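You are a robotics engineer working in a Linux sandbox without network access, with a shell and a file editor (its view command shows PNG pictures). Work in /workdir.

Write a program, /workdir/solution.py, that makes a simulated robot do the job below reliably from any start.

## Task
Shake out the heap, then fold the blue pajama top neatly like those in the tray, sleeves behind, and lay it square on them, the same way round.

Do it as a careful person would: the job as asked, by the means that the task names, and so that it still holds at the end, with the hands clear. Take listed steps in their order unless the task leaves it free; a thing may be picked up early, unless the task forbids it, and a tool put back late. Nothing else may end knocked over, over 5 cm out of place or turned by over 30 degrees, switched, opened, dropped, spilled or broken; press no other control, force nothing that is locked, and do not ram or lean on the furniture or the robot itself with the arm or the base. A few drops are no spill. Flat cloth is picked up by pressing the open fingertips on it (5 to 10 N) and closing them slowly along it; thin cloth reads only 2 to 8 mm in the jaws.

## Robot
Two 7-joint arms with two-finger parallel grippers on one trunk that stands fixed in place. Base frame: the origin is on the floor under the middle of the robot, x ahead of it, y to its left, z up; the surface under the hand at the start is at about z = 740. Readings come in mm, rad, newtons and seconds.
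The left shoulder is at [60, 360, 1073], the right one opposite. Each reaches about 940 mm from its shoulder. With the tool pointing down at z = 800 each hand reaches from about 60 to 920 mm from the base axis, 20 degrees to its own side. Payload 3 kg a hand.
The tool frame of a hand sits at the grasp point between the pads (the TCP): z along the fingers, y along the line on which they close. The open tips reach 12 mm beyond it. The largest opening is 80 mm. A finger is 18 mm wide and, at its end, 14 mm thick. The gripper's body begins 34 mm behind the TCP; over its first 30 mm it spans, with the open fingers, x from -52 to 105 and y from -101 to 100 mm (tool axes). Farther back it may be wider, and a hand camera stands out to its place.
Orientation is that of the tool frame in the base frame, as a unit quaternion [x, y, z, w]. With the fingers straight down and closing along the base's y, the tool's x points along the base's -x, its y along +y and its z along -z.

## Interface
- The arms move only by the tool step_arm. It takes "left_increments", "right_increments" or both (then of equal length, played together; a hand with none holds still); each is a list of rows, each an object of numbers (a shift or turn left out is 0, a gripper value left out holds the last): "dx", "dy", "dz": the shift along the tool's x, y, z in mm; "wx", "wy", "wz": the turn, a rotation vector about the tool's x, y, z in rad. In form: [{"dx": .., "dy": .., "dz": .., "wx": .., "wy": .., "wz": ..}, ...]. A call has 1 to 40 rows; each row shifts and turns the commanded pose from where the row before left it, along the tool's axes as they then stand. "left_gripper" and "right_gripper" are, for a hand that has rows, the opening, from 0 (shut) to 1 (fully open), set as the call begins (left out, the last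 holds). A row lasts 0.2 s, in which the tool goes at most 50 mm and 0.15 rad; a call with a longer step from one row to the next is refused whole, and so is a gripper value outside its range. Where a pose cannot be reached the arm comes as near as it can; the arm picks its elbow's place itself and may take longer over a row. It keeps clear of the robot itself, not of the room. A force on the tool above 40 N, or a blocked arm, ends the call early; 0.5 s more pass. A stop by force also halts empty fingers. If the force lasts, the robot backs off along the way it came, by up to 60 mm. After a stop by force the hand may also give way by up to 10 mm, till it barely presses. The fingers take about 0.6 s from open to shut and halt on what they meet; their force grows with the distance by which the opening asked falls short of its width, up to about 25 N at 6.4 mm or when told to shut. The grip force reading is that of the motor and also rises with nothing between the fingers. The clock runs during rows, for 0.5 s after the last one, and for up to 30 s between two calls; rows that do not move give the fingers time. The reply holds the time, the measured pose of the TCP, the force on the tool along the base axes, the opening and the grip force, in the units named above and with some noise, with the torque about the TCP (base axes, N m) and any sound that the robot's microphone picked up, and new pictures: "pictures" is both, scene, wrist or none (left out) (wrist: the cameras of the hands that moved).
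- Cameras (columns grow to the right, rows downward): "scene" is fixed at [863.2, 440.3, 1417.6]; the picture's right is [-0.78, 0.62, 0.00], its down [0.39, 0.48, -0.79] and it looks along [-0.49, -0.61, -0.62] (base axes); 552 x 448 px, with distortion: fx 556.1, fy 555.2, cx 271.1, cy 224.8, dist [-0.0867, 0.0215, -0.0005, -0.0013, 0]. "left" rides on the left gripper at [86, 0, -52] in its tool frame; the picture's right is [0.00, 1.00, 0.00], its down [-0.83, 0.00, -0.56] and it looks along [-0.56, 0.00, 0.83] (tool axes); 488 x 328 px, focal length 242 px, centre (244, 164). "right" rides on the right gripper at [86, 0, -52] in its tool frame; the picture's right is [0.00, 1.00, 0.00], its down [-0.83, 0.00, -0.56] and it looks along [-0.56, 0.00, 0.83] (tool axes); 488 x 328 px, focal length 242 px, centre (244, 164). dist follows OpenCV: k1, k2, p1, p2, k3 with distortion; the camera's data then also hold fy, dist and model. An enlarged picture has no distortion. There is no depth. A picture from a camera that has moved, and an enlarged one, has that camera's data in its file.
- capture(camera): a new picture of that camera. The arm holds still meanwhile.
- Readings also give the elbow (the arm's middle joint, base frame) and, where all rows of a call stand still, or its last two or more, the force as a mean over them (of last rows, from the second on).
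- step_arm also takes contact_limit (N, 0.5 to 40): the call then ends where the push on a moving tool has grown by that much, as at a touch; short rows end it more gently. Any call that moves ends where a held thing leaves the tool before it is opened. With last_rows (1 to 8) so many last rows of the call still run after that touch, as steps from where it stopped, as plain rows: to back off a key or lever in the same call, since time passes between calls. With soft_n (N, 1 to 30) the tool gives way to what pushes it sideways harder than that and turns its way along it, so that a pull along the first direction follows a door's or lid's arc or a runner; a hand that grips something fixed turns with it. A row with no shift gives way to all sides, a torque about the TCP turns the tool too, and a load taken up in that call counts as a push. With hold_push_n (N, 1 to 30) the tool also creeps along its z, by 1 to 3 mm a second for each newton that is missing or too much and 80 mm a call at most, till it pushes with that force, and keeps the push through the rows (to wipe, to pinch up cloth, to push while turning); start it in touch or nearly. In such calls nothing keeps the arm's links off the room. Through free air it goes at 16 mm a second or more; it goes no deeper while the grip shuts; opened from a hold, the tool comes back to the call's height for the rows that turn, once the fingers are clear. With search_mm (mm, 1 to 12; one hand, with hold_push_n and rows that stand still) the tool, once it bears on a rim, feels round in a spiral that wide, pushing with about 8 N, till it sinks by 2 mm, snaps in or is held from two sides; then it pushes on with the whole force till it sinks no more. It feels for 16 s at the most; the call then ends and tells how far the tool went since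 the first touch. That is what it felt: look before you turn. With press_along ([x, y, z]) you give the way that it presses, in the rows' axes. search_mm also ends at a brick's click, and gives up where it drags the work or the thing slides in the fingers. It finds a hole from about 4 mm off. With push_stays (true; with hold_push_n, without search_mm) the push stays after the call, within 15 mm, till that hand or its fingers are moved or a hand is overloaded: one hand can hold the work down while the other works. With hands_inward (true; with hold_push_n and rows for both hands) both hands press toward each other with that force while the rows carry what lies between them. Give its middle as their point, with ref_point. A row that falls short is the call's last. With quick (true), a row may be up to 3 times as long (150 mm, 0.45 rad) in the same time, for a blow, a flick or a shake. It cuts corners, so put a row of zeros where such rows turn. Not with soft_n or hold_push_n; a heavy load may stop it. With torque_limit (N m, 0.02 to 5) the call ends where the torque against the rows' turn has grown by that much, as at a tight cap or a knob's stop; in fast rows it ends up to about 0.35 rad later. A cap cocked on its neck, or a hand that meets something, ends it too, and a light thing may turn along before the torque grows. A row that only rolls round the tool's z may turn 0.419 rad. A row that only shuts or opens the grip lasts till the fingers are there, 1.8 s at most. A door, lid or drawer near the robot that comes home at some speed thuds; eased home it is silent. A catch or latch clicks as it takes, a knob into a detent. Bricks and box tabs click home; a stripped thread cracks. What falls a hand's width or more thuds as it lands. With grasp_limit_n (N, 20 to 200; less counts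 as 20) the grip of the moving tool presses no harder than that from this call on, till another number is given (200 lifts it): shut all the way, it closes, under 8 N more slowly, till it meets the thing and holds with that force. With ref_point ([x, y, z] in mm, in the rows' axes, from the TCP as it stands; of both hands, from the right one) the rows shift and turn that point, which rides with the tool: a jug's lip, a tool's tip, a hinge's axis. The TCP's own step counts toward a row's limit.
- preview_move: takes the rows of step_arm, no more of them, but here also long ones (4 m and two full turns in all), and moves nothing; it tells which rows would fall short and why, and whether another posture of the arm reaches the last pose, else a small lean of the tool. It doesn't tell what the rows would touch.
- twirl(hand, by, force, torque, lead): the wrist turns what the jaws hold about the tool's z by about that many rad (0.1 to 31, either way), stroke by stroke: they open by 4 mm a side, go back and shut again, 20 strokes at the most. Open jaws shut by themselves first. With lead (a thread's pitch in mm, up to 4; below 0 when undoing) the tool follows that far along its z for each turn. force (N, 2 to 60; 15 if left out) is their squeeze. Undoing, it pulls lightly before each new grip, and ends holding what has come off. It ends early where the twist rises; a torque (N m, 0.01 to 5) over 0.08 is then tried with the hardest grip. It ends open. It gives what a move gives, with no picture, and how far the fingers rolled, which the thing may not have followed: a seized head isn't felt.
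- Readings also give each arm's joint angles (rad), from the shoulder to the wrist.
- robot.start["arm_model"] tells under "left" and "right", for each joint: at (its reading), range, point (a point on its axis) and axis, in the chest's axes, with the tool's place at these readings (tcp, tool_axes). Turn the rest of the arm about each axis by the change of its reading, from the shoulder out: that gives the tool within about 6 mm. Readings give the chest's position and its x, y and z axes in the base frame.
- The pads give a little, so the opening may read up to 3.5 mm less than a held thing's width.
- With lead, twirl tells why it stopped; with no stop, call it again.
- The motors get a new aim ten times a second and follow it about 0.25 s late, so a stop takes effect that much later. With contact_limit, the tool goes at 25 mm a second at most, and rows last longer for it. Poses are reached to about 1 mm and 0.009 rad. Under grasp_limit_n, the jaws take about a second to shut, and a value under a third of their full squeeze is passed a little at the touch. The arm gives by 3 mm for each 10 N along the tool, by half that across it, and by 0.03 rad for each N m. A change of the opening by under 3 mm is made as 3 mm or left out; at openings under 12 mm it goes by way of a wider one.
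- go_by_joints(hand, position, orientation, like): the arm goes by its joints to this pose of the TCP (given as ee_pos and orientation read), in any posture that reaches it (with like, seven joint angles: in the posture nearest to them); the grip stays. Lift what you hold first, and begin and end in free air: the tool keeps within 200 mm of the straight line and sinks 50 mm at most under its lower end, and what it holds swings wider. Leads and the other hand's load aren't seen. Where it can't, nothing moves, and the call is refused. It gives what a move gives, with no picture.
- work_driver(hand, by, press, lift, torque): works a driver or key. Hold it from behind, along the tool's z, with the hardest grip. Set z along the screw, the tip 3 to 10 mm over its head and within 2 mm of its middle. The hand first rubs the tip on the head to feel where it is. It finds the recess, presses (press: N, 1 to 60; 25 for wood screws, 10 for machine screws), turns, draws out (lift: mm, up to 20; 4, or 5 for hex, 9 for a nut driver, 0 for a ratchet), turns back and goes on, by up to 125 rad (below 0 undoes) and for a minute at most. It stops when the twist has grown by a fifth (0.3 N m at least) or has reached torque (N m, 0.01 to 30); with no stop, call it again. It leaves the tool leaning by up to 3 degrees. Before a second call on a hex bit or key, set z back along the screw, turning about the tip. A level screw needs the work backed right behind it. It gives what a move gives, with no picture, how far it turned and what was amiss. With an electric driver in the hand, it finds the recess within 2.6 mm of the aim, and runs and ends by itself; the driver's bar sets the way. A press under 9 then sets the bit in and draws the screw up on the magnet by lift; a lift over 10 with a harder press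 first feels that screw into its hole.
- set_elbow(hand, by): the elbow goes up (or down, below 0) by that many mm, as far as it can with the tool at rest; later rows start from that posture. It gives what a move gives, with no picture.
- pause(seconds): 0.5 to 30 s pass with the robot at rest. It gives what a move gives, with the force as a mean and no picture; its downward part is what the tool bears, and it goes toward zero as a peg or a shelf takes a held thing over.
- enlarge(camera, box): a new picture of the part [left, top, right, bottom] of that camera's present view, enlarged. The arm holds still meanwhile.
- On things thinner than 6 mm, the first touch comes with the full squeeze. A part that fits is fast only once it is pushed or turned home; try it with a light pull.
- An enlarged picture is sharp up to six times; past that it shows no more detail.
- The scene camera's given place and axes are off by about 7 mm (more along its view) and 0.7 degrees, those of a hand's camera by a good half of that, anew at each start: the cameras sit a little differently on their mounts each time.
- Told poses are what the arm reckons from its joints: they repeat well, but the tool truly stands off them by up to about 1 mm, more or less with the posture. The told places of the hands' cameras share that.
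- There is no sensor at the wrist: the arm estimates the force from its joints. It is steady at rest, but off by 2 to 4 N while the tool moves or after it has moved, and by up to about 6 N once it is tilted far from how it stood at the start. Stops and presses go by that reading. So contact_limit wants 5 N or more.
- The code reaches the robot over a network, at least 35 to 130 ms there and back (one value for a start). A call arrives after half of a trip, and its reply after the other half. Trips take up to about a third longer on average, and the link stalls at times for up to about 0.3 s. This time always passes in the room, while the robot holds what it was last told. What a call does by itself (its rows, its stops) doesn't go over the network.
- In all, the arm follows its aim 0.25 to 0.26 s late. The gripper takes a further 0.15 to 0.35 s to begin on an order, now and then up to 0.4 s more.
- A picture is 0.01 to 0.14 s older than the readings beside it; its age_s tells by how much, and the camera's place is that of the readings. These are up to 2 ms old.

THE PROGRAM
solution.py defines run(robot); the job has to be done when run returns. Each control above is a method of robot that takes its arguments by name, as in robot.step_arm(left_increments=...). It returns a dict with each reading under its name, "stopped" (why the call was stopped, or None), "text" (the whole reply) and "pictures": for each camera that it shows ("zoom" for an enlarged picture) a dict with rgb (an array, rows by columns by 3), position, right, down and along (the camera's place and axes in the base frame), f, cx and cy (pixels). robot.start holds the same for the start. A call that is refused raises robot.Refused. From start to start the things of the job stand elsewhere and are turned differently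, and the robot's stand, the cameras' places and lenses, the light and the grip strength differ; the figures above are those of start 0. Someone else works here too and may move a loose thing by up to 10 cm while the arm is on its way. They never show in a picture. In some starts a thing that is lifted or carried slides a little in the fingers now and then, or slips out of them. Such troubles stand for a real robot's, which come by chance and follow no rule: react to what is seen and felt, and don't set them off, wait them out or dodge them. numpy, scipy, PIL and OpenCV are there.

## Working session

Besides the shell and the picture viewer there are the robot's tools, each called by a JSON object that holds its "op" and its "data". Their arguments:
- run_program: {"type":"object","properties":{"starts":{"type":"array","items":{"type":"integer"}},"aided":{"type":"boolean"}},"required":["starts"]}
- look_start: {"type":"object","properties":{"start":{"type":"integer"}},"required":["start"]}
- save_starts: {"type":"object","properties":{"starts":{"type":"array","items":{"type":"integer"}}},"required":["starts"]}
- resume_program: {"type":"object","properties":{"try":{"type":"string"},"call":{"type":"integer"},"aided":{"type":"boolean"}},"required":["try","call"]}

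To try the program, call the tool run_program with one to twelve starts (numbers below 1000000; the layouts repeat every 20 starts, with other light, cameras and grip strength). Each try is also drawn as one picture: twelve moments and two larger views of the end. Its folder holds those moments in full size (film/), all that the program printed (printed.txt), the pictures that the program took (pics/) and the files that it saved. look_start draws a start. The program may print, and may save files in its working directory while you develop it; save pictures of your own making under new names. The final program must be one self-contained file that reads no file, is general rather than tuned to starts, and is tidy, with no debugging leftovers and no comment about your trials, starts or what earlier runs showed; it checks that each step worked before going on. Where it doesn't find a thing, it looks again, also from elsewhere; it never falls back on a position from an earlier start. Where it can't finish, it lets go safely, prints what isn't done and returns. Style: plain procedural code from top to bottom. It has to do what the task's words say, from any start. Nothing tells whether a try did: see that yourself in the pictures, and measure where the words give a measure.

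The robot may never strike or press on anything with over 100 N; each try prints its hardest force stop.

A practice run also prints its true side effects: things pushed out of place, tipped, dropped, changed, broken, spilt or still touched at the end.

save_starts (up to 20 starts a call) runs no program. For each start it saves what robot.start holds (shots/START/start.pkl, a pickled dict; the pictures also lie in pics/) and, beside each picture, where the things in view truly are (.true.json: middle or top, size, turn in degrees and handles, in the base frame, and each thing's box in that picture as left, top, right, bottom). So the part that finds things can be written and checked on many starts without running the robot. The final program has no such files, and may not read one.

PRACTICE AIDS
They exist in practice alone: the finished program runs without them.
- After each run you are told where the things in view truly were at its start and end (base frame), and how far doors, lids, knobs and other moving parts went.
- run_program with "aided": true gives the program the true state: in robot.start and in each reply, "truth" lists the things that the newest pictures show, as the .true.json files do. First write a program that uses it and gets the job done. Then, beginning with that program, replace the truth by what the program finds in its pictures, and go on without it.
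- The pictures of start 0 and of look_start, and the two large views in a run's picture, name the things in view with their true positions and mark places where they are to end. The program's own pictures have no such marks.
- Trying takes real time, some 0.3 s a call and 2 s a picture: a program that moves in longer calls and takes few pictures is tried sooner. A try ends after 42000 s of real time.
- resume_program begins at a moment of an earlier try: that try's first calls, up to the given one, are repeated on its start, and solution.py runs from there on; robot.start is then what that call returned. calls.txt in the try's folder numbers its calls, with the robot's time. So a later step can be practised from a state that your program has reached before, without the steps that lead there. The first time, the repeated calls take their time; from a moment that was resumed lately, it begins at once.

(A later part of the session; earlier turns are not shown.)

```bash
cd /workdir; cat src/a_head.py src/b_move.py
```

```text
"""Shake out the blue pajama top, fold it and lay it on the pile in the tray.

Lengths are in mm and angles in degrees. A hand's pose is [x, y, z, yaw, lean_x, lean_y]:
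at yaw 0 the fingers close along the base's y, and the lean tells which way they point.
A garment's frame is (origin, heading): u runs from the collar to the hem, v across.
"""
import cv2
import numpy as np
from scipy import ndimage, optimize, spatial
from scipy.spatial.transform import Rotation

HANDS = ("left", "right")
SIDE = {"left": 1, "right": -1}
SHOULDER = {hand: np.array([60.0, 360.0 * SIDE[hand], 1073.0]) for hand in HANDS}
REACH = 932.0
FINGERTIP = 14.0
FINGERS_DOWN = np.diag([-1.0, 1.0, -1.0])
TABLE_Z = 740.0

# Balls (x, y, z, radius, berth) that cover a gripper with its camera, in the tool frame, and the
# forearm, from the wrist joint back (x) and to the left (y). The berth is what the robot keeps
# clear around them; where it lacks that room, it swings an elbow out wide.
HAND_BALLS = np.array([[0, -72, -64, 34, 36], [0, 72, -64, 34, 36], [0, 0, -72, 48, 32], [84, 0, -55, 26, 15],
                       [62, 0, -122, 26, 15], [0, 0, -135, 50, 36], [0, 0, -195, 52, 41], [0, 0, -242, 52, 30]])
FOREARM_BALLS = np.array([[0, 0, 0, 52, 48], [0, 80, 0, 55, 0], [90, 0, 0, 30, 58], [100, 80, 0, 35, 0],
                          [180, 30, 0, 55, 42], [270, 0, 0, 60, 50], [370, 0, 0, 110, 20]])
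RADII, BERTHS = np.vstack([HAND_BALLS, FOREARM_BALLS])[:, 3:].T
COLUMN_BALLS = np.array([[0, 0, 0, 110], [0, 0, -130, 90], [0, 0, -250, 90]])

# The map of the table as seen from above.
CELL = 2.0
MAP_X = np.arange(120.0, 1100.0, CELL)
MAP_Y = np.arange(-800.0, 700.0, CELL)
MAP_XY = np.stack(np.meshgrid(MAP_X, MAP_Y, indexing="ij"), -1)

# The cut of the top: half of its outline (u, v) when it lies flat.
LENGTH = 431.0
HALF_WIDTH = 158.0
OUTLINE = {
    "yoke": [(16, 0), (13, 28), (0, 53), (17, 72), (42, 135)],
    "sleeve": [(42, 135), (103, 247), (180, 201), (173, 161)],
    "side": [(200, HALF_WIDTH), (LENGTH, HALF_WIDTH)],
    "hem": [(LENGTH, HALF_WIDTH), (LENGTH, 0)],
}
WORKING_ROOM = np.array([(0, 53), (42, 135), (103, 220), (260, 190), (LENGTH - 10, 200), (LENGTH, 100), (LENGTH, 0)])
CUFF_GRIP = np.array([110.0, 205.0])
HEM_GRIP = np.array([LENGTH - 16, HALF_WIDTH - 16])

# The robot's latest readings, and what it has seen of the pile and the table.
NOW = {}
SCENE = {}
PICS = "none"  # DEV


# ---------------------------------------------------------------- geometry

def unit(angle):
    return np.array([np.cos(np.radians(angle)), np.sin(np.radians(angle))])


def heading(vector):
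    return float(np.degrees(np.arctan2(vector[1], vector[0])))


def wrap(angle, period=360.0):
    return (angle + period / 2) % period - period / 2


def to_base(frame, uv):
    return frame[0] + np.asarray(uv, float) @ np.array([unit(frame[1]), unit(frame[1] + 90)])


def to_frame(frame, xy):
    return (np.asarray(xy, float) - frame[0]) @ np.array([unit(frame[1]), unit(frame[1] + 90)]).T


def along_line(corners, spacing=6.0):
    """Evenly spaced points on a polyline."""
    corners = np.asarray(corners, float)
    run_length = np.r_[0, np.cumsum(np.linalg.norm(np.diff(corners, axis=0), axis=1))]
    at = np.arange(spacing / 2, run_length[-1], spacing)
    return np.stack([np.interp(at, run_length, corners[:, i]) for i in (0, 1)], -1)


# ---------------------------------------------------------------- moving

def lean_matrix(lean):
    lean = np.asarray(lean, float)
    turn = np.stack([lean[..., 1], -lean[..., 0], np.zeros(lean.shape[:-1])], -1)
    return Rotation.from_rotvec(turn, degrees=True).as_matrix()


def tool_axes(pose):
    pose = np.asarray(pose, float)
    yaw = Rotation.from_rotvec(pose[..., 3:4] * [0, 0, 1], degrees=True).as_matrix()
    return lean_matrix(pose[..., 4:]) @ yaw @ FINGERS_DOWN


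def pose_of(hand):
    axes = Rotation.from_quat(NOW[hand + "_orientation"]).as_matrix()
    lean = np.degrees(np.arccos(np.clip(-axes[2, 2], -1, 1))) * unit(heading(axes[:, 2]))
    yaw = heading(-(lean_matrix(lean).T @ axes)[:, 0])
    return np.array([*NOW[hand + "_ee_pos"], wrap(yaw + 70 * SIDE[hand]) - 70 * SIDE[hand], *lean])


def shifted(poses, shift):
    return {hand: pose + np.r_[shift, 0, 0, 0] for hand, pose in poses.items()}


def raised(poses, by):
    return shifted(poses, [0, 0, by])


def backed_off(pose):
    """The pose from which a hand comes down to a pinch."""
    return np.concatenate([pose[..., :3] + [0, 0, 50] - 70 * tool_axes(pose)[..., 2], pose[..., 3:]], -1)


def normed(vectors):
    return vectors / np.linalg.norm(vectors, axis=-1, keepdims=True)


def beyond(value, limit, scale):
    return (np.maximum((value - limit) / scale, 0)) ** 2


def arm_shape(hand, poses):
    """For each pose, with the elbow up: the balls that cover the arm, and how hard the pose is on its joints."""
    axes = tool_axes(poses)
    fingers = axes[..., 2]
    flange = poses[:, :3] - 207 * fingers - SHOULDER[hand]
    axle = normed(np.cross([0, 0, 1], flange))
    for _ in range(2):
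        offset = normed(np.cross(fingers, axle))
        wrist = flange - 88 * offset
        reach = np.linalg.norm(wrist, axis=1, keepdims=True)
        bend = 0.21 + np.arccos(np.clip((reach ** 2 + 393 ** 2 - 327 ** 2) / (2 * 393 * reach), -1, 0.99))
        left = normed(np.cross([0, 0, 1], wrist))
        forearm = (np.cos(bend) * wrist + np.sin(bend) * np.cross(left, wrist)) / reach
        bent = np.sum(np.cross(forearm, fingers) * left, 1)
        axle = np.cross(forearm, fingers) + (0.5 - np.minimum(bent, 0))[:, None] * left
    balls = np.hstack([poses[:, None, :3] + HAND_BALLS[:, :3] @ axes.transpose(0, 2, 1),
                       (SHOULDER[hand] + wrist)[:, None] + FOREARM_BALLS[:, :2] @ np.stack([-forearm, normed(axle)], 1)])
    wind = np.degrees(np.arctan2(-np.sum(offset * axes[..., 1], 1), -np.sum(offset * axes[..., 0], 1)))
    rough = poses[:, 3] - np.degrees(np.arctan2(wrist[:, 1], wrist[:, 0]))
    wind = SIDE[hand] * (rough + wrap(wind - rough))
    straight = 1.2 * np.abs(np.sum(fingers * left, 1)) - bent
    return balls, np.stack([beyond(reach[:, 0], 670, 22), beyond(np.linalg.norm(wrist * [1, 1, 0.6], axis=1), 262, -15),
                            beyond(np.abs(wind + 45), 115, 18), beyond(straight, -0.2, 0.2)], 1)


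def awkwardness(pairs, floor):
    """For each pair of poses: measures of how near the arms come to their limits, each other, the walls and the floor."""
    (left, left_strain), (right, right_strain) = (arm_shape(hand, pairs[:, i]) for i, hand in enumerate(HANDS))
    room = RADII + BERTHS
    apart = (np.linalg.norm(left[:, :, None] - right[:, None], axis=-1) - room).min(2) - room
    measures = [left_strain, right_strain, beyond(apart, 28, -9)]
    for balls, other in ((left, "right"), (right, "left")):
        column = np.linalg.norm(balls[:, :, None] - SHOULDER[other] - COLUMN_BALLS[:, :3], axis=-1) - COLUMN_BALLS[:, 3]
        off_pile = np.maximum(outside(SCENE["pile"], balls[..., :2]), balls[..., 2] - SCENE["pile"]["top"] + 4)
        height = np.minimum((balls[..., 2] - RADII).min(1) - floor, (off_pile - RADII).min(1))
        measures += [beyond((column.min(2) - room).min(1), 28, -9), beyond(height, 8, -6),
                     beyond((balls[..., 1] + RADII).max(1), SCENE["left"] - 15, 12),
                     beyond((balls[..., 1] - RADII).min(1), SCENE["right"] + 15, -12)]
    return np.column_stack(measures)


def easy_pose(hand, place, yaw):
    """A pose for one hand by itself: upright, but leaning a little where it is near its shoulder or far from it."""
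    arm = np.asarray(place[:2]) - SHOULDER[hand][:2]
    return np.r_[place, yaw, np.interp(np.linalg.norm(arm), [250, 360, 730, 860], [-26, 0, 0, 30]) * normed(arm)]


def parked():
    return {hand: easy_pose(hand, [480, 270 * SIDE[hand], 1170], -90 * SIDE[hand]) for hand in HANDS}


def within_reach(pair):
    """A pair of places, drawn in together if one of them lies beyond its arm's reach."""
    for place, hand in zip(pair, HANDS):
        arm = place - SHOULDER[hand]
        excess = np.linalg.norm(arm[:2]) - np.sqrt(REACH ** 2 - arm[2] ** 2)
        pair = pair - max(excess, 0) * np.r_[normed(arm[:2]), 0]
    return pair


def plan_course(places, closing, slack, turning=True):
    """Poses for both hands that pinch at the first pair of places and take the cloth through the others.

    The fingers close along the heading closing, give or take the slack, and then turn with the line
    between the hands. They lean only as far as reach and room demand. None if that can't be done.
    """
    places = np.array([places[0], *map(within_reach, places[1:])])
    count = len(places)
    turns = turning * np.unwrap([heading(left - right) for left, right in places], period=360)
    floor = np.minimum(places[:, :, 2].min(1), places[count // 2:, :, 2].min())
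    level = np.r_[2, 0.15 * (places[1:, :, 2].min(1) < floor[1:] + 15)][:, None]

    def pairs_of(values):
        yaws = values[:, None, :2, None] + (turns - turns[0])[:, None, None]
        leans = values[:, 2:].reshape(-1, count, 2, 2)
        upward = lean_matrix(leans.reshape(-1, 2))[:, :, 2].reshape(-1, count, 2, 3)
        return np.concatenate([places + FINGERTIP * (upward - [0, 0, 1]), yaws, leans], -1)

    def faults(values):
        pairs = pairs_of(values)
        yaws, leans = pairs[..., 3], pairs[..., 4:]
        pitch, roll = (np.sum(leans * np.moveaxis(unit(yaws + turn), 0, -1), -1) for turn in (0, 90))
        parts = [awkwardness(pairs.reshape(-1, 2, 6), np.tile(floor, len(values))),
                 awkwardness(backed_off(pairs[:, 0].reshape(-1, 6)).reshape(-1, 2, 6), floor[0]),
                 leans / 45, np.diff(leans, axis=1) / 20, (pitch - pitch[:, :1]) / 25, roll * level,
                 wrap(yaws[:, 0] + 90 - closing, 180) / slack]
        return np.hstack([part.reshape(len(values), -1) for part in parts])

    def slopes(values):
        both = faults(values + 0.05 * np.eye(len(values) + 1, len(values)))
        return (both[:-1] - both[-1]).T / 0.05

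    choices = [wrap(closing + np.array([90, 270]) + 70 * SIDE[hand]) - 70 * SIDE[hand] for hand in HANDS]
    fits = [optimize.least_squares(lambda values: faults(values[None])[0], np.r_[left, right, [0, -15, 0, 15] * count],
                                   slopes, ftol=0.003, max_nfev=40, x_scale=10.0) for left in choices[0] for right in choices[1]]
    pairs = pairs_of(min(fits, key=lambda fit: fit.cost).x[None])[0]
    note("plan", awkwardness(pairs, floor).max(), np.unravel_index(awkwardness(pairs, floor).argmax(), awkwardness(pairs, floor).shape), pairs[0])
    return [dict(zip(HANDS, pair)) for pair in pairs] if awkwardness(pairs, floor).max() < 10 else None


def play(robot, paths, grip=None, **settings):
    """One step_arm call that takes each hand through its poses; returns why it stopped, or None."""
    for hand, path in paths.items():
        path = np.array([pose_of(hand), *path])
        axes = tool_axes(path)
        shifts = np.einsum("nij,ni->nj", axes[:-1], np.diff(path[:, :3], axis=0))
        turns = Rotation.from_matrix(axes[:-1].transpose(0, 2, 1) @ axes[1:]).as_rotvec()
        settings[hand + "_increments"] = [dict(zip(("dx", "dy", "dz", "wx", "wy", "wz"), row))
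                                          for row in np.round(np.hstack([shifts, turns]), 5).tolist()]
        if grip is not None:
            settings[hand + "_gripper"] = grip / 80.0
    NOW.update(robot.step_arm(**settings))
    return NOW["stopped"]


def hold_still(robot, hands, rows, **settings):
    return play(robot, {hand: [pose_of(hand)] * rows for hand in hands}, **settings)


def rows_through(waypoints, step):
    paths = {hand: [pose_of(hand)] for hand in waypoints[0]}
    for goal in waypoints:
        changes = [goal[hand] - path[-1] for hand, path in paths.items()]
        count = max(max(np.linalg.norm(c[:3]) / step, np.linalg.norm(c[3:]) / 7.5) for c in changes)
        for hand, path in paths.items():
            path.extend(np.linspace(path[-1], goal[hand], int(count) + 2)[1:])
    return {hand: path[1:] for hand, path in paths.items()}


def move(robot, *waypoints, step=42.0, **settings):
    """Take the hands through the waypoints, keeping the elbows up; raises RuntimeError if they don't get there."""
    paths = rows_through(waypoints, step)
    while any(paths.values()):
        part = {hand: path[:24] for hand, path in paths.items()}
        stopped = play(robot, part, **settings)
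        if stopped:
            raise RuntimeError(stopped)
        for hand, path in part.items():
            if np.linalg.norm(pose_of(hand)[:3] - path[-1][:3]) > 20:
                raise RuntimeError(f"the {hand} hand fell short of its goal")
            wrist = arm_shape(hand, path[-1][None])[0][0, len(HAND_BALLS)] - SHOULDER[hand]
            if abs((NOW[hand + "_elbow"] - SHOULDER[hand])[:2] @ unit(heading(wrist) + 90)) > 60 and NOW[hand + "_joint angles"][5] > 0.6:
                NOW.update(robot.set_elbow(hand=hand, by=200))
        paths = {hand: path[24:] for hand, path in paths.items()}
```

```bash
cd /workdir; cat src/c_see.py src/d_look.py
```

```text
# ---------------------------------------------------------------- seeing

def project(picture, points):
    ray = np.asarray(points, float) - picture["position"]
    depth = np.maximum(ray @ picture["along"], 1.0)
    return np.stack([picture["cx"] + picture["f"] * (ray @ picture["right"]) / depth,
                     picture["cy"] + picture["f"] * (ray @ picture["down"]) / depth], -1)


def top_view(picture, z):
    """A hand camera's picture drawn on the map at height z, and where on the map it has a free view."""
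    pixels = project(picture, np.dstack([MAP_XY, np.full(MAP_XY.shape[:2], z)])).astype(np.float32)
    column, row = pixels[..., 0], pixels[..., 1]
    rows, columns = picture["rgb"].shape[:2]
    seen = (column > 1) & (column < columns - 2) & (row > 1) & (row < rows - 2)
    seen &= (row - picture["cy"]) / picture["f"] < 0.25  # the fingers fill the picture's foot
    rgb = cv2.remap(cv2.GaussianBlur(picture["rgb"], (0, 0), 0.7), column, row, cv2.INTER_LINEAR)
    return rgb.astype(np.float32), seen


def is_blue(rgb):
    return (rgb[..., 2] > 1.13 * rgb[..., 0] + 2) & (rgb[..., 1] > 1.04 * rgb[..., 0])


def red_patch(picture, z):
    """The largest red patch of a picture on the map, and whether it is wholly in view."""
    rgb, seen = top_view(picture, z)
    tint = rgb / np.median(picture["rgb"][:220].reshape(-1, 3), axis=0)
    patch = largest_patch((tint[..., 0] > 1.4 * tint[..., 1]) & (tint[..., 2] > 0.8 * tint[..., 1])
                          & (tint[..., 0] > 0.42) & seen)
    return patch, bool(seen[ndimage.binary_dilation(patch, iterations=2)].all())


def largest_patch(mask):
    labels, count = ndimage.label(ndimage.binary_opening(mask))
    if count == 0:
        return np.zeros_like(mask)
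    return ndimage.binary_fill_holes(labels == 1 + np.argmax(np.bincount(labels.ravel())[1:]))


def area(mask):
    return float(mask.sum()) * CELL ** 2


def border(mask):
    """The outline of a patch on the map, as points in order."""
    contours, _ = cv2.findContours(mask.astype(np.uint8), cv2.RETR_EXTERNAL, cv2.CHAIN_APPROX_NONE)
    cells = max(contours, key=len)[:, 0]
    return MAP_XY[cells[:, 1], cells[:, 0]]


def sample(image, xy):
    cells = (np.asarray(xy, float).reshape(-1, 2) - MAP_XY[0, 0]) / CELL
    return ndimage.map_coordinates(np.asarray(image, np.float32), cells.T, order=1, mode="nearest")


def map_cloth(pictures, z):
    """The blue top on the map, with the yellow chest print that it encloses; None if the pictures don't show it."""
    covered = np.ones(MAP_XY.shape[:2], bool)
    in_view = np.zeros_like(covered)
    yellow = np.zeros_like(covered)
    for picture in pictures:
        rgb, seen = top_view(picture, z)
        covered &= is_blue(rgb) | ~seen
        yellow |= (rgb[..., 1] > 1.25 * rgb[..., 2]) & seen
        in_view |= seen
    mask = largest_patch(ndimage.binary_closing(covered & in_view, iterations=2))
    if area(mask) < 4000:
        return None
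    depth = ndimage.distance_transform_edt(mask) - ndimage.distance_transform_edt(~mask)
    return {"mask": mask, "depth": (depth * CELL).astype(np.float32), "border": border(mask),
            "middle": MAP_XY[mask].mean(0), "z": z, "print": yellow & mask,
            "whole": bool(in_view[ndimage.binary_dilation(mask, iterations=3)].all())}


def fit_cut(cloth):
    """The frame in which the top's cut agrees best with the cloth's outline."""
    half = np.vstack([along_line(part) for part in OUTLINE.values()])
    points = np.vstack([half, half[::-1] * [1, -1]])
    step, reach = 3 * CELL, 48
    near_edge = np.exp(-0.5 * (cloth["depth"][::3, ::3] / 8) ** 2)
    near_edge = np.pad(near_edge, reach).astype(np.float32)
    inside = np.pad(cloth["mask"][::3, ::3], reach).astype(np.float32)
    centre = np.array([LENGTH / 2, 0])
    best = (-1.0, None)
    for angle in range(0, 360, 3):
        cells = np.round(to_base((0, angle), points - centre) / step).astype(np.int32) + reach
        line = np.zeros((2 * reach + 1,) * 2, np.float32)
        np.add.at(line, (cells[:, 0], cells[:, 1]), 1 / len(cells))
        shape = cv2.fillPoly(np.zeros_like(line), [cells[:, ::-1].copy()], 1 / float(inside.sum()))
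        score = cv2.matchTemplate(near_edge, line, cv2.TM_CCORR) + cv2.matchTemplate(inside, shape, cv2.TM_CCORR)
        if score.max() > best[0]:
            i, j = np.unravel_index(score.argmax(), score.shape)
            best = (score.max(), (MAP_XY[3 * i, 3 * j], angle))
    middle, angle = best[1]
    return settle(cloth, (to_base((middle, angle), -centre), angle), points)


def settle(cloth, frame, points, scale=8.0):
    """Shift and turn a frame a little so that these (u, v) come to lie on the cloth's edge."""
    centre = points.mean(0)

    def misses(p):
        return sample(cloth["depth"], to_base((p[:2], p[2]), points - centre)).astype(float)

    def slopes(p):
        return np.stack([misses(p + nudge) - misses(p - nudge) for nudge in 0.5 * np.eye(3)], -1)

    fit = optimize.least_squares(misses, np.r_[to_base(frame, centre), frame[1]], slopes, loss="arctan", f_scale=scale).x
    return to_base((fit[:2], fit[2]), -centre), wrap(fit[2])


def refit(cloth, frame, side):
    """The top's frame when only this side of it still lies spread."""
    points = np.vstack([along_line(OUTLINE[part]) * [1, half] for part in ("yoke", "side", "hem") for half in (1, -1)])
    points = points[points[:, 1] * side > -60]
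    return settle(cloth, settle(cloth, frame, points, 30.0), points)


def agreement(cloth, frame, part, within, sides=(1, -1)):
    """The share of a part of the cut's outline that the cloth's edge follows."""
    points = np.vstack([along_line(OUTLINE[part]) * [1, side] for side in sides])
    return float(np.mean(np.abs(sample(cloth["depth"], to_base(frame, points))) < within))


def sleeve_share(cloth, frame, side):
    """How much of a spread sleeve's area lies outside the body on this side."""
    u, v = to_frame(frame, MAP_XY[cloth["mask"]]).T
    return area((side * v > HALF_WIDTH + 8) & (u < 230)) / 6000


def face_up(cloth):
    return area(cloth["print"]) > 1200


def mismatch(cloth, picture, spot):
    """The share of the cloth around a spot on which a new picture and the map disagree."""
    rgb, seen = top_view(picture, cloth["z"])
    seen &= np.linalg.norm(MAP_XY - spot, axis=-1) < 60
    blue = is_blue(rgb) | cloth["print"]
    return area((blue ^ cloth["mask"]) & seen) / max(area((blue | cloth["mask"]) & seen), 1)


def outside(packet, points):
    """How far the points lie outside a folded garment's rectangle."""
    uv = to_frame((packet["middle"], packet["frame"][1]), points)
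    return (np.abs(uv) - [packet["length"] / 2, packet["width"] / 2]).max(-1)


def pile_strays(picture):
    """Whether a picture shows part of the pile away from where it was measured."""
    patch, _ = red_patch(picture, SCENE["pile"]["top"] - 10)
    note("stray", area(patch), area(patch & (outside(SCENE["pile"], MAP_XY) > 15)))
    return area(patch & (np.abs(outside(SCENE["pile"], MAP_XY) - 80) < 65)) > 1200


def map_pile(pictures):
    """The top garment of the pile, from two views: its frame, length, width and height; or None."""
    rays = []
    for picture in pictures:
        patch, whole = red_patch(picture, TABLE_Z)
        if area(patch) < 20000 or not whole:
            return None
        foot = MAP_XY[patch].mean(0)
        rays.append((foot, (picture["position"][:2] - foot) / (picture["position"][2] - TABLE_Z)))
    slant = rays[0][1] - rays[1][1]
    z = TABLE_Z + float(np.clip((rays[1][0] - rays[0][0]) @ slant / (slant @ slant), 10, 150))
    patch, _ = red_patch(pictures[-1], z)
    middle, _, angle = cv2.minAreaRect(border(patch).astype(np.float32))
    frames = [(np.array(middle), angle + turn) for turn in (0, 90, 180, 270)]
    pile = measure_packet(patch, max(frames, key=lambda frame: neck_depth(patch, frame))[1])
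    pile["top"] = z + 10  # the red patch includes the garment's flanks
    return pile


def neck_depth(mask, frame):
    """How far the middle of the patch's low-u end lies behind the two collar tips."""
    u, v = to_frame(frame, MAP_XY[mask]).T
    return u[np.abs(v) < 15].min() - max(u[v > 25].min(), u[v < -25].min())


def measure_packet(mask, angle):
    """The rectangle of a folded garment whose u runs roughly along angle, and what sticks out of it."""
    points = MAP_XY[mask]
    frame = (points.mean(0), angle)
    for _ in range(3):
        u, v = to_frame(frame, points).T
        at = np.linspace(u.min() + 0.22 * np.ptp(u), u.max() - 0.1 * np.ptp(u), 21)
        edges = np.array([[v[np.abs(u - a) < 2].min(), v[np.abs(u - a) < 2].max()] for a in at])
        slope = np.median((edges[10:] - edges[:-10]).mean(1)) / (at[10] - at[0])
        frame = (frame[0], frame[1] + np.degrees(np.arctan(slope)))
    low, high = np.median(edges, axis=0)
    frame = (to_base(frame, [u.min(), (low + high) / 2]), wrap(frame[1]))
    u, v = to_frame(frame, points).T
    ends = [u[np.abs(v - a) < 2].max() for a in np.linspace(-0.4, 0.4, 17) * (high - low)]
    length = float(np.median(ends))
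    return {"frame": frame, "middle": to_base(frame, [length / 2, 0]), "length": length, "width": float(high - low),
            "excess": float(max(np.abs(v).max() - (high - low) / 2, u.max() - length)),
            "fill": area(mask) / (length * (high - low))}


def table_edge(picture, start, direction):
    """The first straight edge that runs across the table, going from start in this direction."""
    rgb, seen = top_view(picture, TABLE_Z)
    uv = np.stack(np.meshgrid(np.arange(0, 440, 2), np.arange(-150, 150, 2), indexing="ij"), -1)
    points = to_base((start, direction), uv)
    shade = np.stack([np.log(sample(rgb[..., i], points) + 10).reshape(uv.shape[:2]) for i in range(3)], -1)
    change = np.percentile(np.abs(shade[4:] - shade[:-4]).max(-1), 35, axis=1)
    ends = (change > 0.13) | (sample(seen, points).reshape(uv.shape[:2])[4:].mean(1) < 0.7)
    return to_base((start, direction), [2 * np.argmax(np.r_[ends, True]) + 4, 0])



# ---------------------------------------------------------------- looking

def close_up(robot, hand, picture, points):
    """An enlarged picture of the part of a hand camera's view that holds these points."""
    pixels = project(picture, points)
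    rows, columns = picture["rgb"].shape[:2]
    low = np.clip(pixels.min(0) - 12, 0, [columns - 60, rows - 60])
    high = np.clip(pixels.max(0) + 12, low + 60, [columns, rows])
    return robot.enlarge(camera=hand, box=[int(value) for value in (*low, *high)])["pictures"]["zoom"]


def look_at_cloth(robot, near, z=TABLE_Z + 4):
    """Map the top with both hand cameras from above, from other places too if it isn't wholly in view."""
    others = [(560, 0), (560, 200), (560, -200)]
    cloth = None
    for _ in range(4):
        x, y = np.clip(near, [430, -130], [560, 130])
        poses = {hand: np.array([x, y + 165 * SIDE[hand], 1170, -90 * SIDE[hand], 0,
                                 np.clip((near[1] - y) / 9, -20, 20) + 8 * SIDE[hand]]) for hand in HANDS}
        move(robot, poses, grip=80)
        pictures = {hand: robot.capture(camera=hand)["pictures"][hand] for hand in HANDS}
        cloth = map_cloth([pictures[hand] for hand in HANDS], z)
        if cloth and cloth["whole"]:
            edge = np.c_[cloth["border"], np.full(len(cloth["border"]), z)]
            cloth = map_cloth([close_up(robot, hand, pictures[hand], edge) for hand in HANDS], z) or cloth
            break
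        near = cloth["middle"] if cloth else others.pop() if others else near
    if cloth is None:
        raise RuntimeError("the blue top is nowhere to be seen")
    return cloth


def picture_over(robot, point, z):
    """A hand camera's picture from above a point, with the other hand out of the way."""
    hand = "left" if point[1] > 0 else "right"
    x = np.clip(point[0] + 60, 400, 620)
    move(robot, {**parked(), hand: np.array([x, point[1], z, 0, (point[0] + 60 - x) / 7 - 26, 0])}, grip=80)
    return robot.capture(camera=hand)["pictures"][hand]


def look_at_pile(robot, near=None):
    """Find the pile and measure it from two places."""
    searches = [(440, -360), (640, -360), (440, 300), (640, 300)]
    while True:
        if near is not None:
            pictures = [picture_over(robot, near + [0, np.sign(near[1]) * dy], 1050) for dy in (-140, 20)]
            pile = map_pile(pictures)
            if pile and pile["fill"] > 0.85:
                return {**pile, "picture": pictures[-1]}
        if not searches:
            raise RuntimeError("the pile in the tray is nowhere to be seen")
        patch, _ = red_patch(picture_over(robot, searches.pop(0), 1170), TABLE_Z + 40)
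        near = MAP_XY[patch].mean(0) if area(patch) > 8000 else None


def look_at_stack(robot):
    """The top on the pile, seen from over two corners: its map, its measures and how far its edges are off the pile's."""
    pile = SCENE["pile"]
    frame, size = (pile["middle"], pile["frame"][1]), np.array([pile["length"], pile["width"]])
    pictures = [picture_over(robot, to_base(frame, 0.3 * size * sign), 1080) for sign in (1, -1)]
    cloth = map_cloth(pictures, pile["top"] + 5)
    if cloth is None:
        raise RuntimeError("the top is not on the pile")
    packet = measure_packet(cloth["mask"], frame[1])
    uv = to_frame(frame, cloth["border"])
    note("final", packet, area(cloth["print"]), "off", np.r_[-uv.min(0), uv.max(0)] - np.r_[size, size] / 2 - 6)
    return cloth, packet, float(np.abs(np.r_[-uv.min(0), uv.max(0)] - np.r_[size, size] / 2 - 6).max())


def survey(robot):
    """Find the pile, the table's near edge and how far to each side the arms have room."""
    pile = SCENE["pile"] = look_at_pile(robot)
    tray_side, free_side = HANDS if pile["middle"][1] > 0 else HANDS[::-1]
    start = pile["middle"] + [0, 190 * SIDE[tray_side]]
    SCENE[tray_side] = np.clip(table_edge(pile["picture"], start, 90 * SIDE[tray_side])[1], start[1] - 90, start[1] + 90)
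    start = np.array([500.0, 250 * SIDE[free_side]])
    picture = picture_over(robot, [440, 280 * SIDE[free_side]], 1170)
    SCENE["edge"] = table_edge(picture, start, 180)[0]
    SCENE[free_side] = table_edge(picture, start, 90 * SIDE[free_side])[1]
    note("scene", SCENE)
```

```bash
cd /workdir; cat src/e_work.py
```

```text
# ---------------------------------------------------------------- handling cloth

def holds(hand):
    return 0.5 < NOW[hand + "_finger_gap"] < 22


def at_height(spots, z):
    return np.c_[spots, np.broadcast_to(z, len(spots))]


def left_first(spots):
    """The order in which two spots go to the left and the right hand."""
    return np.argsort(-np.asarray(spots) @ unit(90 + 30 * np.sign(SCENE["pile"]["middle"][1])))


def ground(spots):
    """The height of what the cloth lies on at these spots: the pile or the table."""
    return np.where(outside(SCENE["pile"], spots) < 35, SCENE["pile"]["top"], TABLE_Z)


def swing(start, end):
    """Pairs of places that lead from one pair to another while the line between them turns evenly."""
    spans = [pair[0] - pair[1] for pair in (start, end)]
    turn = wrap(heading(spans[1]) - 90) - wrap(heading(spans[0]) - 90)
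    count = int(max(abs(turn) / 25, np.linalg.norm(end - start, axis=1).max() / 150)) + 1
    places = []
    for share in np.arange(1, count + 1) / count:
        span = np.r_[to_base((0, share * turn), spans[0][:2]), share * spans[1][2]]
        places.append(((1 - share) * start + share * end).mean(0) + np.outer([0.5, -0.5], span))
    return places


def trail(ends, drops, direction, surface, drag):
    """Five pairs of places that trail hanging cloth down onto a surface, in a direction, till the hands are at their ends.

    drops tells how far the cloth hangs down below each hand; drag is how far it slides on the surface.
    """
    least = min(drops)
    more = np.asarray(drops) - least
    places = []
    for to_go, to_drag, slope in ((1, 1, 90), (0.85, 0.5, 85), (0.5, 0.25, 70), (0.25, 0.25, 45), (0, 0, 0)):
        back = least * to_go + min(drag * to_drag, drag * to_go) + more * (1 - unit(slope)[0])
        places.append(at_height(ends - np.outer(back, unit(direction)), surface + 25 + (least - 20) * to_go + more * unit(slope)[1]))
    return places


def leave(place, direction, strokes, sink=0):
    """Two pairs of places: the open fingers stroke the pinched edge out, and rise."""
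    stroked = place + np.outer(strokes, np.r_[unit(direction), 0]) - [0, 0, sink]
    return [stroked, stroked + np.outer([20, -20], normed(place[0] - place[1])) + [0, 0, 80]]


def pinch(robot, cloth, poses, opening, thickness=4.0):
    """Check from close by that the cloth is still there, press the open fingertips on it and close them along it."""
    move(robot, {hand: backed_off(pose) for hand, pose in poses.items()}, grip=opening)
    for hand, pose in poses.items():
        if mismatch(cloth, robot.capture(camera=hand)["pictures"][hand], pose[:2]) > 0.42:
            raise RuntimeError("the top no longer lies where it was seen")
    for push in (7, 9, 10):
        move(robot, raised(poses, 25 + thickness), raised(poses, thickness), step=30)
        for _ in range(3):
            hold_still(robot, poses, 2, hold_push_n=push, grip=opening)
            if all(NOW[hand + "_contact_force"][2] > 3 for hand in poses):
                break
        hold_still(robot, poses, 1, hold_push_n=push, grip=0, pictures=PICS)
        poses = {hand: pose + np.r_[5 * normed(cloth["middle"] - pose[:2]), 0, 0, 0, 0]
                 for hand, pose in poses.items() if not holds(hand)}
        if not poses:
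            return
        note("miss", *poses)
        opening = min(opening + 12, 70)
        move(robot, raised(poses, 25), step=30, grip=12)
        hold_still(robot, poses, 1, grip=opening)
    raise RuntimeError("the fingers closed on no cloth")


def carry(robot, waypoints, step):
    move(robot, *waypoints, step=step, grip=0, pictures=PICS)
    if not all(holds(hand) for hand in waypoints[0]):
        raise RuntimeError("the cloth slipped out of the fingers")


def let_go(robot, waypoints, opening=40):
    hold_still(robot, waypoints[0], 1, grip=opening, pictures=PICS)
    move(robot, *waypoints, step=25)


def shake(robot):
    poses = {hand: pose_of(hand) for hand in HANDS}
    across = 25 * unit(heading(poses["left"] - poses["right"]) + 90)
    beats = [[*across, 70], [0, 0, -15]] * 3 + [[0, 0, 0]]
    stopped = play(robot, {hand: [shifted(poses, beat)[hand] for beat in beats] for hand in HANDS}, quick=True)
    if stopped:
        raise RuntimeError(stopped)


def inside_tip(cloth, tip, inset):
    points = MAP_XY[cloth["mask"]]
    return tip + inset * unit(heading(points[np.linalg.norm(points - tip, axis=1) < 45].mean(0) - tip))


def corner_near(cloth, point, outward, inset):
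    """A place to pinch: inset from the cloth's tip that points toward the heading outward near the given point."""
    edge = cloth["border"]
    distance = np.linalg.norm(edge - point, axis=1)
    edge = edge[distance < distance.min() + 45]
    return inside_tip(cloth, edge[np.argmax(edge @ unit(outward))], inset)


def edge_spot(cloth, point, outward, inset):
    """A place to pinch: inset from where the line through the point leaves the cloth toward the heading outward."""
    u, v = to_frame((point, outward), MAP_XY[cloth["mask"]]).T
    return point + (u[np.abs(v) < np.abs(v).min() + 3].max() - inset) * unit(outward)


def hem_corner(cloth, frame, side):
    return corner_near(cloth, to_base(frame, [LENGTH, side * HALF_WIDTH]), frame[1] + 45 * side, 23)


# ---------------------------------------------------------------- shaking out

def room_left(points):
    """How far the points keep from the tray and from the table's edges."""
    from_walls = np.minimum(SCENE["left"] - points[..., 1], points[..., 1] - SCENE["right"]) - 170
    return np.minimum.reduce([outside(SCENE["pile"], points) - 40, from_walls, points[..., 0] - SCENE["edge"]]).min(-1)


def free_lane():
    """The y nearest to the robot's middle at which the top has room to lie spread."""
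    return min(range(-300, 301, 10), key=lambda y: abs(y) - 10 * min(0, room_left(
        np.array([[x, y + dy] for x in (420, 520, 620) for dy in (-230, 0, 230)]))))


def far_or_near(hand, places, far=760):
    distance = np.linalg.norm(places[..., :2] - SHOULDER[hand][:2], axis=-1)
    return np.sum(beyond(distance, np.asarray(far), 35) + beyond(distance, 400, -40), -1)


def plan_spread(grips, drops, direction):
    """Where to lay the top down flat so that it has room and both hands reach all that they have to.

    grips are the (u, v) that the hands hold, direction is the way it is trailed, from its u axis.
    """
    origins = MAP_XY[::6, ::6].reshape(-1, 1, 2)
    outline = np.vstack([WORKING_ROOM, WORKING_ROOM * [1, -1]])
    best = (np.inf, None)
    for angle in np.sign(SCENE["pile"]["middle"][1]) * np.arange(48, 86, 3):
        places = trail(to_base((0, angle), grips), drops, angle + direction, TABLE_Z, 50)
        cost = (np.maximum(25 - room_left(origins + to_base((0, angle), outline)), 0) / 10) ** 3
        cost += beyond(abs(angle), 51, 22) + beyond(np.abs(origins[:, 0, 1]), 220, 120)
        for i, hand in enumerate(HANDS):
            side_grip = CUFF_GRIP if SIDE[hand] * angle < 0 else HEM_GRIP
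            folding = to_base((0, angle), [side_grip, side_grip * [1, -1], [LENGTH - 15, 70 * SIDE[hand]]])
            cost += far_or_near(hand, origins + [*folding, places[0][i, :2], places[-1][i, :2]], [770, 770, 715, 770, 770])
        if cost.min() < best[0]:
            best = (cost.min(), (origins[cost.argmin(), 0], angle))
    return best[1]


def spread_by(robot, cloth, frame, spots, drops, direction):
    """Pick the top up at two spots, shake it and trail it down flat; returns where, or None if out of reach."""
    order = left_first(spots)
    spots, drops = np.array(spots)[order], np.array(drops)[order]
    grips = to_frame(frame, spots)
    mirror = np.sign(grips[0, 1] - grips[1, 1]) if direction == 0 else -1 if face_up(cloth) else 1
    goal = plan_spread(grips * [1, mirror], drops, direction * mirror)
    way = goal[1] + direction * mirror
    laying = trail(to_base(goal, grips * [1, mirror]), drops, way, TABLE_Z, 50)
    lifting = [at_height(spots, ground(spots) + 14), at_height(spots, ground(spots) + 60)]
    lifting += swing(lifting[-1] + [0, 0, 150], at_height(laying[2][:, :2], laying[0][:, 2] + 20))
    course = plan_course(lifting + laying + leave(laying[-1], way, 30), frame[1] + 90, 25)
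    note("spread", goal, grips)
    if course is None:
        return None
    pinch(robot, cloth, course[0], 32)
    carry(robot, course[1:-7], 42)
    shake(robot)
    carry(robot, course[-7:-6], 42)
    carry(robot, course[-6:-2], 40)
    let_go(robot, course[-2:])
    return to_base(goal, [LENGTH / 2, 0])


def outer_tips(cloth, turn):
    """Two tips of crumpled cloth: those farthest apart or, on every other turn, one of them and the tip farthest aside."""
    edge = cloth["border"]
    apart = spatial.distance.cdist(edge, edge)
    tips = edge[list(np.unravel_index(apart.argmax(), apart.shape))]
    aside = edge[np.argmax(np.abs(to_frame((tips[0], heading(tips[1] - tips[0])), edge)[:, 1]))]
    if turn % 2:
        tips[np.argmin(np.linalg.norm(tips - aside, axis=1))] = aside
    return tips[np.argsort(-tips[:, 1])]


def shake_out_heap(robot, cloth, tips):
    """Take crumpled cloth by two tips, pull it taut in the air, shake it and trail it down; returns where, or None."""
    spots = np.array([inside_tip(cloth, tip, 24) for tip in tips])
    half = max(np.linalg.norm(tips[0] - tips[1]) / 2 - 30, 95)
    y = free_lane()

    def abreast(x, z):
        return np.array([[x, y + half, z], [x, y - half, z]])

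    def held_at(x, z):
        return {hand: easy_pose(hand, place, yaws[hand]) for hand, place in zip(HANDS, abreast(x, z))}

    lifting = [at_height(spots, ground(spots) + 14), at_height(spots, ground(spots) + 94), abreast(560, 1120)]
    course = plan_course(lifting, heading(tips[0] - tips[1]) - 90, 30)
    if course is None:
        return None
    yaws = {hand: course[-1][hand][3] - wrap(course[-1][hand][3] - 90, 180) for hand in HANDS}
    pinch(robot, cloth, course[0], 50)
    carry(robot, course[1:], 42)
    for _ in range(3):
        before, half = half, 280
        play(robot, rows_through([held_at(560, 1120)], 10), contact_limit=5)
        half = (pose_of("left")[1] - pose_of("right")[1]) / 2 - 5
        carry(robot, [held_at(560, 1120)], 42)
        if half > 190 or half < before + 6:
            break
    shake(robot)
    x = max(SCENE["edge"] + 50, 340)
    laying = [held_at(x + 350, 1090), held_at(x + 300, 1020), held_at(x + 20, TABLE_Z + 40)]
    half -= 10
    carry(robot, laying + [held_at(x, TABLE_Z + 30)], 42)
    let_go(robot, [held_at(x, TABLE_Z + 125)])
    return np.array([x + 140, y])


def fetch(robot, cloth):
    """Drag cloth that lies out of the way to the middle of the table with one hand; returns where."""
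    hand = "left" if cloth["middle"][1] > 0 else "right"
    edge = cloth["border"]
    spot = inside_tip(cloth, edge[np.argmin(far_or_near(hand, edge[:, None]) - SIDE[hand] * edge[:, 1] / 100)], 24)
    pose = easy_pose(hand, np.r_[spot, ground(spot) + 14], heading(spot - SHOULDER[hand][:2]))
    move(robot, parked(), grip=80)
    pinch(robot, cloth, {hand: pose}, 50)
    return trail_with_one_hand(robot, hand)


def trail_with_one_hand(robot, hand):
    """Lay the cloth that hangs from one hand across the middle of the table; returns where."""
    y, start = free_lane(), pose_of(hand)
    places = [np.r_[start[:2], max(start[2], 1000)], [520, y, 1150], [520, y + 200 * SIDE[hand], TABLE_Z + 40],
              [520, y + 200 * SIDE[hand], TABLE_Z + 160]]
    yaws = [start[3]] + [-45 * SIDE[hand]] * 3
    course = [{hand: easy_pose(hand, place, yaw)} for place, yaw in zip(places, yaws)]
    move(robot, *course[:-1], grip=0)
    let_go(robot, course[-1:])
    return np.array([520, y])


def spread_out(robot, near):
    """Shake the top out till it lies flat and face down; returns its map and frame."""
    shakes, placed = 0, False
    for _ in range(9):
        cloth = look_at_cloth(robot, near)
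        frame = fit_cut(cloth)
        hem, body, yoke = (agreement(cloth, frame, part, within) for part, within in (("hem", 18), ("side", 12), ("yoke", 14)))
        sleeves = {side: sleeve_share(cloth, frame, side) for side in (1, -1)}
        note("state", frame, area(cloth["mask"]), area(cloth["print"]), hem, body, yoke, sleeves)
        if min(hem, body, yoke) > 0.65 and not face_up(cloth) and 40 < np.sign(SCENE["pile"]["middle"][1]) * frame[1] < 90:
            return cloth, frame
        if face_up(cloth) and hem + body > 1.0 and abs(frame[1]) < 100:
            side = max(sleeves, key=lambda side: sleeves[side] + 0.3 * side * unit(frame[1] + 90)[0])
            spots = [corner_near(cloth, to_base(frame, [88, side * 222]), frame[1] + 125 * side, 20), hem_corner(cloth, frame, side)]
            near = spread_by(robot, cloth, frame, spots, np.abs(to_frame(frame, spots)[:, 1]) + 235, 90 * side)
        elif hem + body > 1.3:
            near = spread_by(robot, cloth, frame, [hem_corner(cloth, frame, side) for side in (1, -1)], [LENGTH - 15] * 2, 0)
        else:
            near = shake_out_heap(robot, cloth, outer_tips(cloth, shakes))
            shakes += near is not None
        if near is None:
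            near = fetch(robot, cloth)
    raise RuntimeError("the top would not lie flat")


# ---------------------------------------------------------------- folding

def turn_over(robot, cloth, spots, radii, strokes, inward, thickness):
    """Pinch an edge at two spots and turn it over a crease that lies radii inward of them; returns the new map."""
    order = left_first(spots)
    spots, radii, strokes = spots[order], radii[order] - P["op"] / 2, np.array(strokes)[order]
    places = [at_height(spots + np.outer(radii * (1 - unit(angle)[0]), unit(inward)),
                        TABLE_Z + 14 + 0.75 * radii * unit(angle)[1] + (8 + 2 * thickness) * angle / 180)
              for angle in (0, 35, 70, 110, 145, 180)]
    course = plan_course(places + leave(places[-1], inward, strokes, P["sink"]), inward, 8, turning=False)
    if course is None:
        raise RuntimeError("the edge to be folded is out of reach")
    pinch(robot, cloth, course[0], P["op"], thickness)
    carry(robot, course[1:-2], 20)
    let_go(robot, course[-2:], 30)
    return look_at_cloth(robot, cloth["middle"], TABLE_Z + thickness)


def fold_sides(robot, cloth, frame):
    """Fold both sides with their sleeves onto the back; returns the map and the measures of the strip."""
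    half = SCENE["pile"]["width"] / 2 + P["half"]
    near = 1 if frame[1] > 0 else -1
    for side in (near, -near):
        outward = frame[1] + 90 * side
        cuff = corner_near(cloth, to_base(frame, [100, side * 222]), outward + 5 * side, 20)
        spots = np.array([edge_spot(cloth, spot, outward, P["sin"]) for spot in (cuff, hem_corner(cloth, frame, side))])
        spots[:, 0] = np.maximum(spots[:, 0], SCENE["edge"] + 28)
        u, v = to_frame(frame, spots).T
        creases = half + 4 - P["taper"] * (u - 100) / 315
        cloth = turn_over(robot, cloth, spots, side * v - creases, [P["cst"], 35], outward + 180, 4)
        if side == near:
            frame = refit(cloth, frame, -side)
            note("half", frame, (side * to_frame(frame, cloth["border"])[:, 1]).max())
            if (side * to_frame(frame, cloth["border"])[:, 1]).max() > half + 30 or agreement(cloth, frame, "side", 12, [-side]) < 0.5:
                raise RuntimeError("the first side did not fold in")
    strip = measure_packet(cloth["mask"], frame[1])
    note("strip", strip)
    if abs(strip["width"] - 2 * half) > 32 or strip["excess"] > 25 or strip["length"] < LENGTH - 30:
        raise RuntimeError("the sides did not fold in neatly")
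    return cloth, strip


def fold_hem(robot, cloth, strip):
    """Fold the lower half up onto the back; returns the map and the measures of the packet."""
    frame, length = strip["frame"], SCENE["pile"]["length"] + P["len"]
    flanks = [edge_spot(cloth, to_base(frame, [strip["length"] - 25, 0]), frame[1] + turn, P["hv"]) for turn in (90, -90)]
    spots = np.array([edge_spot(cloth, flank, frame[1], P["hin"]) for flank in flanks])
    cloth = turn_over(robot, cloth, spots, to_frame(frame, spots)[:, 0] - length - 5, [P["hst"]] * 2, frame[1] + 180, 8)
    packet = measure_packet(cloth["mask"], frame[1])
    note("packet", packet)
    if abs(packet["length"] - length) > 22 or abs(packet["width"] - strip["width"]) > 20 or packet["excess"] > 25:
        raise RuntimeError("the lower half did not fold up neatly")
    return cloth, packet


# ---------------------------------------------------------------- stacking

def lay_on_pile(robot, cloth, packet):
    """Lift the packet by the corners of its fold, let it hang and trail it onto the pile, collar first and face up."""
    pile = SCENE["pile"]
    half, drop = packet["width"] / 2 - P["tv"], packet["length"] + 17
    spots = to_base(packet["frame"], [[packet["length"] - P["tin"], v] for v in (half, -half)])
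    spots = spots[left_first(spots)]
    taut = spots + np.outer([0.5, -0.5], P["pull"] * normed(spots[0] - spots[1]))
    way = pile["frame"][1]
    ends = to_base((pile["middle"], way), [[packet["length"] / 2 - P["end"], side * (half + P["pull"] / 2)] for side in (-1, 1)])
    for drag in (-5, -15, -25):
        laying = trail(ends, [drop] * 2, way, pile["top"] + 8, drag)
        if max(np.linalg.norm(place - SHOULDER[hand]) for hand, place in zip(HANDS, laying[0])) < REACH - 40:
            break
    peel, floor, top = -drop * unit(packet["frame"][1]), ground(spots), pile["top"] + drop + 45
    lifting = [at_height(spots, floor + 14), at_height(taut + 0.2 * peel, floor + 0.55 * drop), at_height(taut + 0.6 * peel, top)]
    lifting += swing(lifting[-1], at_height(laying[0][:, :2], top))
    course = plan_course(lifting + laying + leave(laying[-1], way, P["stroke"], -3), packet["frame"][1], 8)
    if course is None:
        raise RuntimeError("the pile is out of reach")
    note("carry", drag, course[0], course[-7], course[-3])
    pinch(robot, cloth, course[0], P["top"], 10)
    carry(robot, course[1:3], 25)
    for poses in course[3:-7]:
        carry(robot, [poses], 30)
    hold_still(robot, HANDS, 2, pictures="wrist")
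    if any(pile_strays(picture) for picture in NOW["pictures"].values()):
        carry(robot, course[-9:0:-1] + [raised(course[0], 16)], 25)
        let_go(robot, [raised(course[0], 100)], 50)
        return False
    carry(robot, course[-7:-2], 20)
    let_go(robot, course[-2:], 50)
    return True


def stack(robot, cloth, packet):
    """Lay the packet on the pile, and again where it doesn't lie square; returns by how much its edges are off."""
    off = None
    for _ in range(3):
        if off is None:
            SCENE["pile"] = look_at_pile(robot, SCENE["pile"]["middle"])
            cloth = look_at_cloth(robot, cloth["middle"], TABLE_Z + 8)
            packet = measure_packet(cloth["mask"], packet["frame"][1])
        if lay_on_pile(robot, cloth, packet):
            cloth, packet, off = look_at_stack(robot)
            if off < P["redo"]:
                break
    return off


def let_go_safely(robot):
    """After a mishap: lay down what a hand still holds, and lift both hands clear; returns where to look next."""
    near = np.array([560, 0])
    try:
        keeper = next((hand for hand in HANDS if holds(hand) and pose_of(hand)[2] > TABLE_Z + 130), None)
        free = [hand for hand in HANDS if hand != keeper]
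        hold_still(robot, free, 1, grip=50)
        apart = 25 * normed((pose_of("left") - pose_of("right"))[:2])
        move(robot, {hand: pose_of(hand) + [*apart * SIDE[hand], max(950 - pose_of(hand)[2], 0), 0, 0, 0] for hand in free})
        move(robot, {hand: parked()[hand] for hand in free}, grip=80)
        if keeper:
            near = trail_with_one_hand(robot, keeper)
    except (RuntimeError, robot.Refused):
        hold_still(robot, HANDS, 1, grip=50)
        play(robot, rows_through([raised({hand: pose_of(hand) for hand in HANDS}, 80)], 30))
    return near


def run(robot):
    NOW.update(robot.start)
    SCENE.clear()
    near, lacking = np.array([560, 0]), None
    for _ in range(P["tries"]):
        try:
            survey(robot)
            cloth, frame = spread_out(robot, near)
            cloth, strip = fold_sides(robot, cloth, frame)
            cloth, packet = fold_hem(robot, cloth, strip)
            off = stack(robot, cloth, packet)
            lacking = None if off is not None and off < 25 else "the top does not lie square on the pile"
            break
        except (RuntimeError, robot.Refused) as mishap:
            lacking = str(mishap)
            note("MISHAP", lacking[:200])
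            near = let_go_safely(robot)
    let_go_safely(robot)
    print(f"Not done: {lacking}." if lacking else "The top is folded and lies on the pile.")
```

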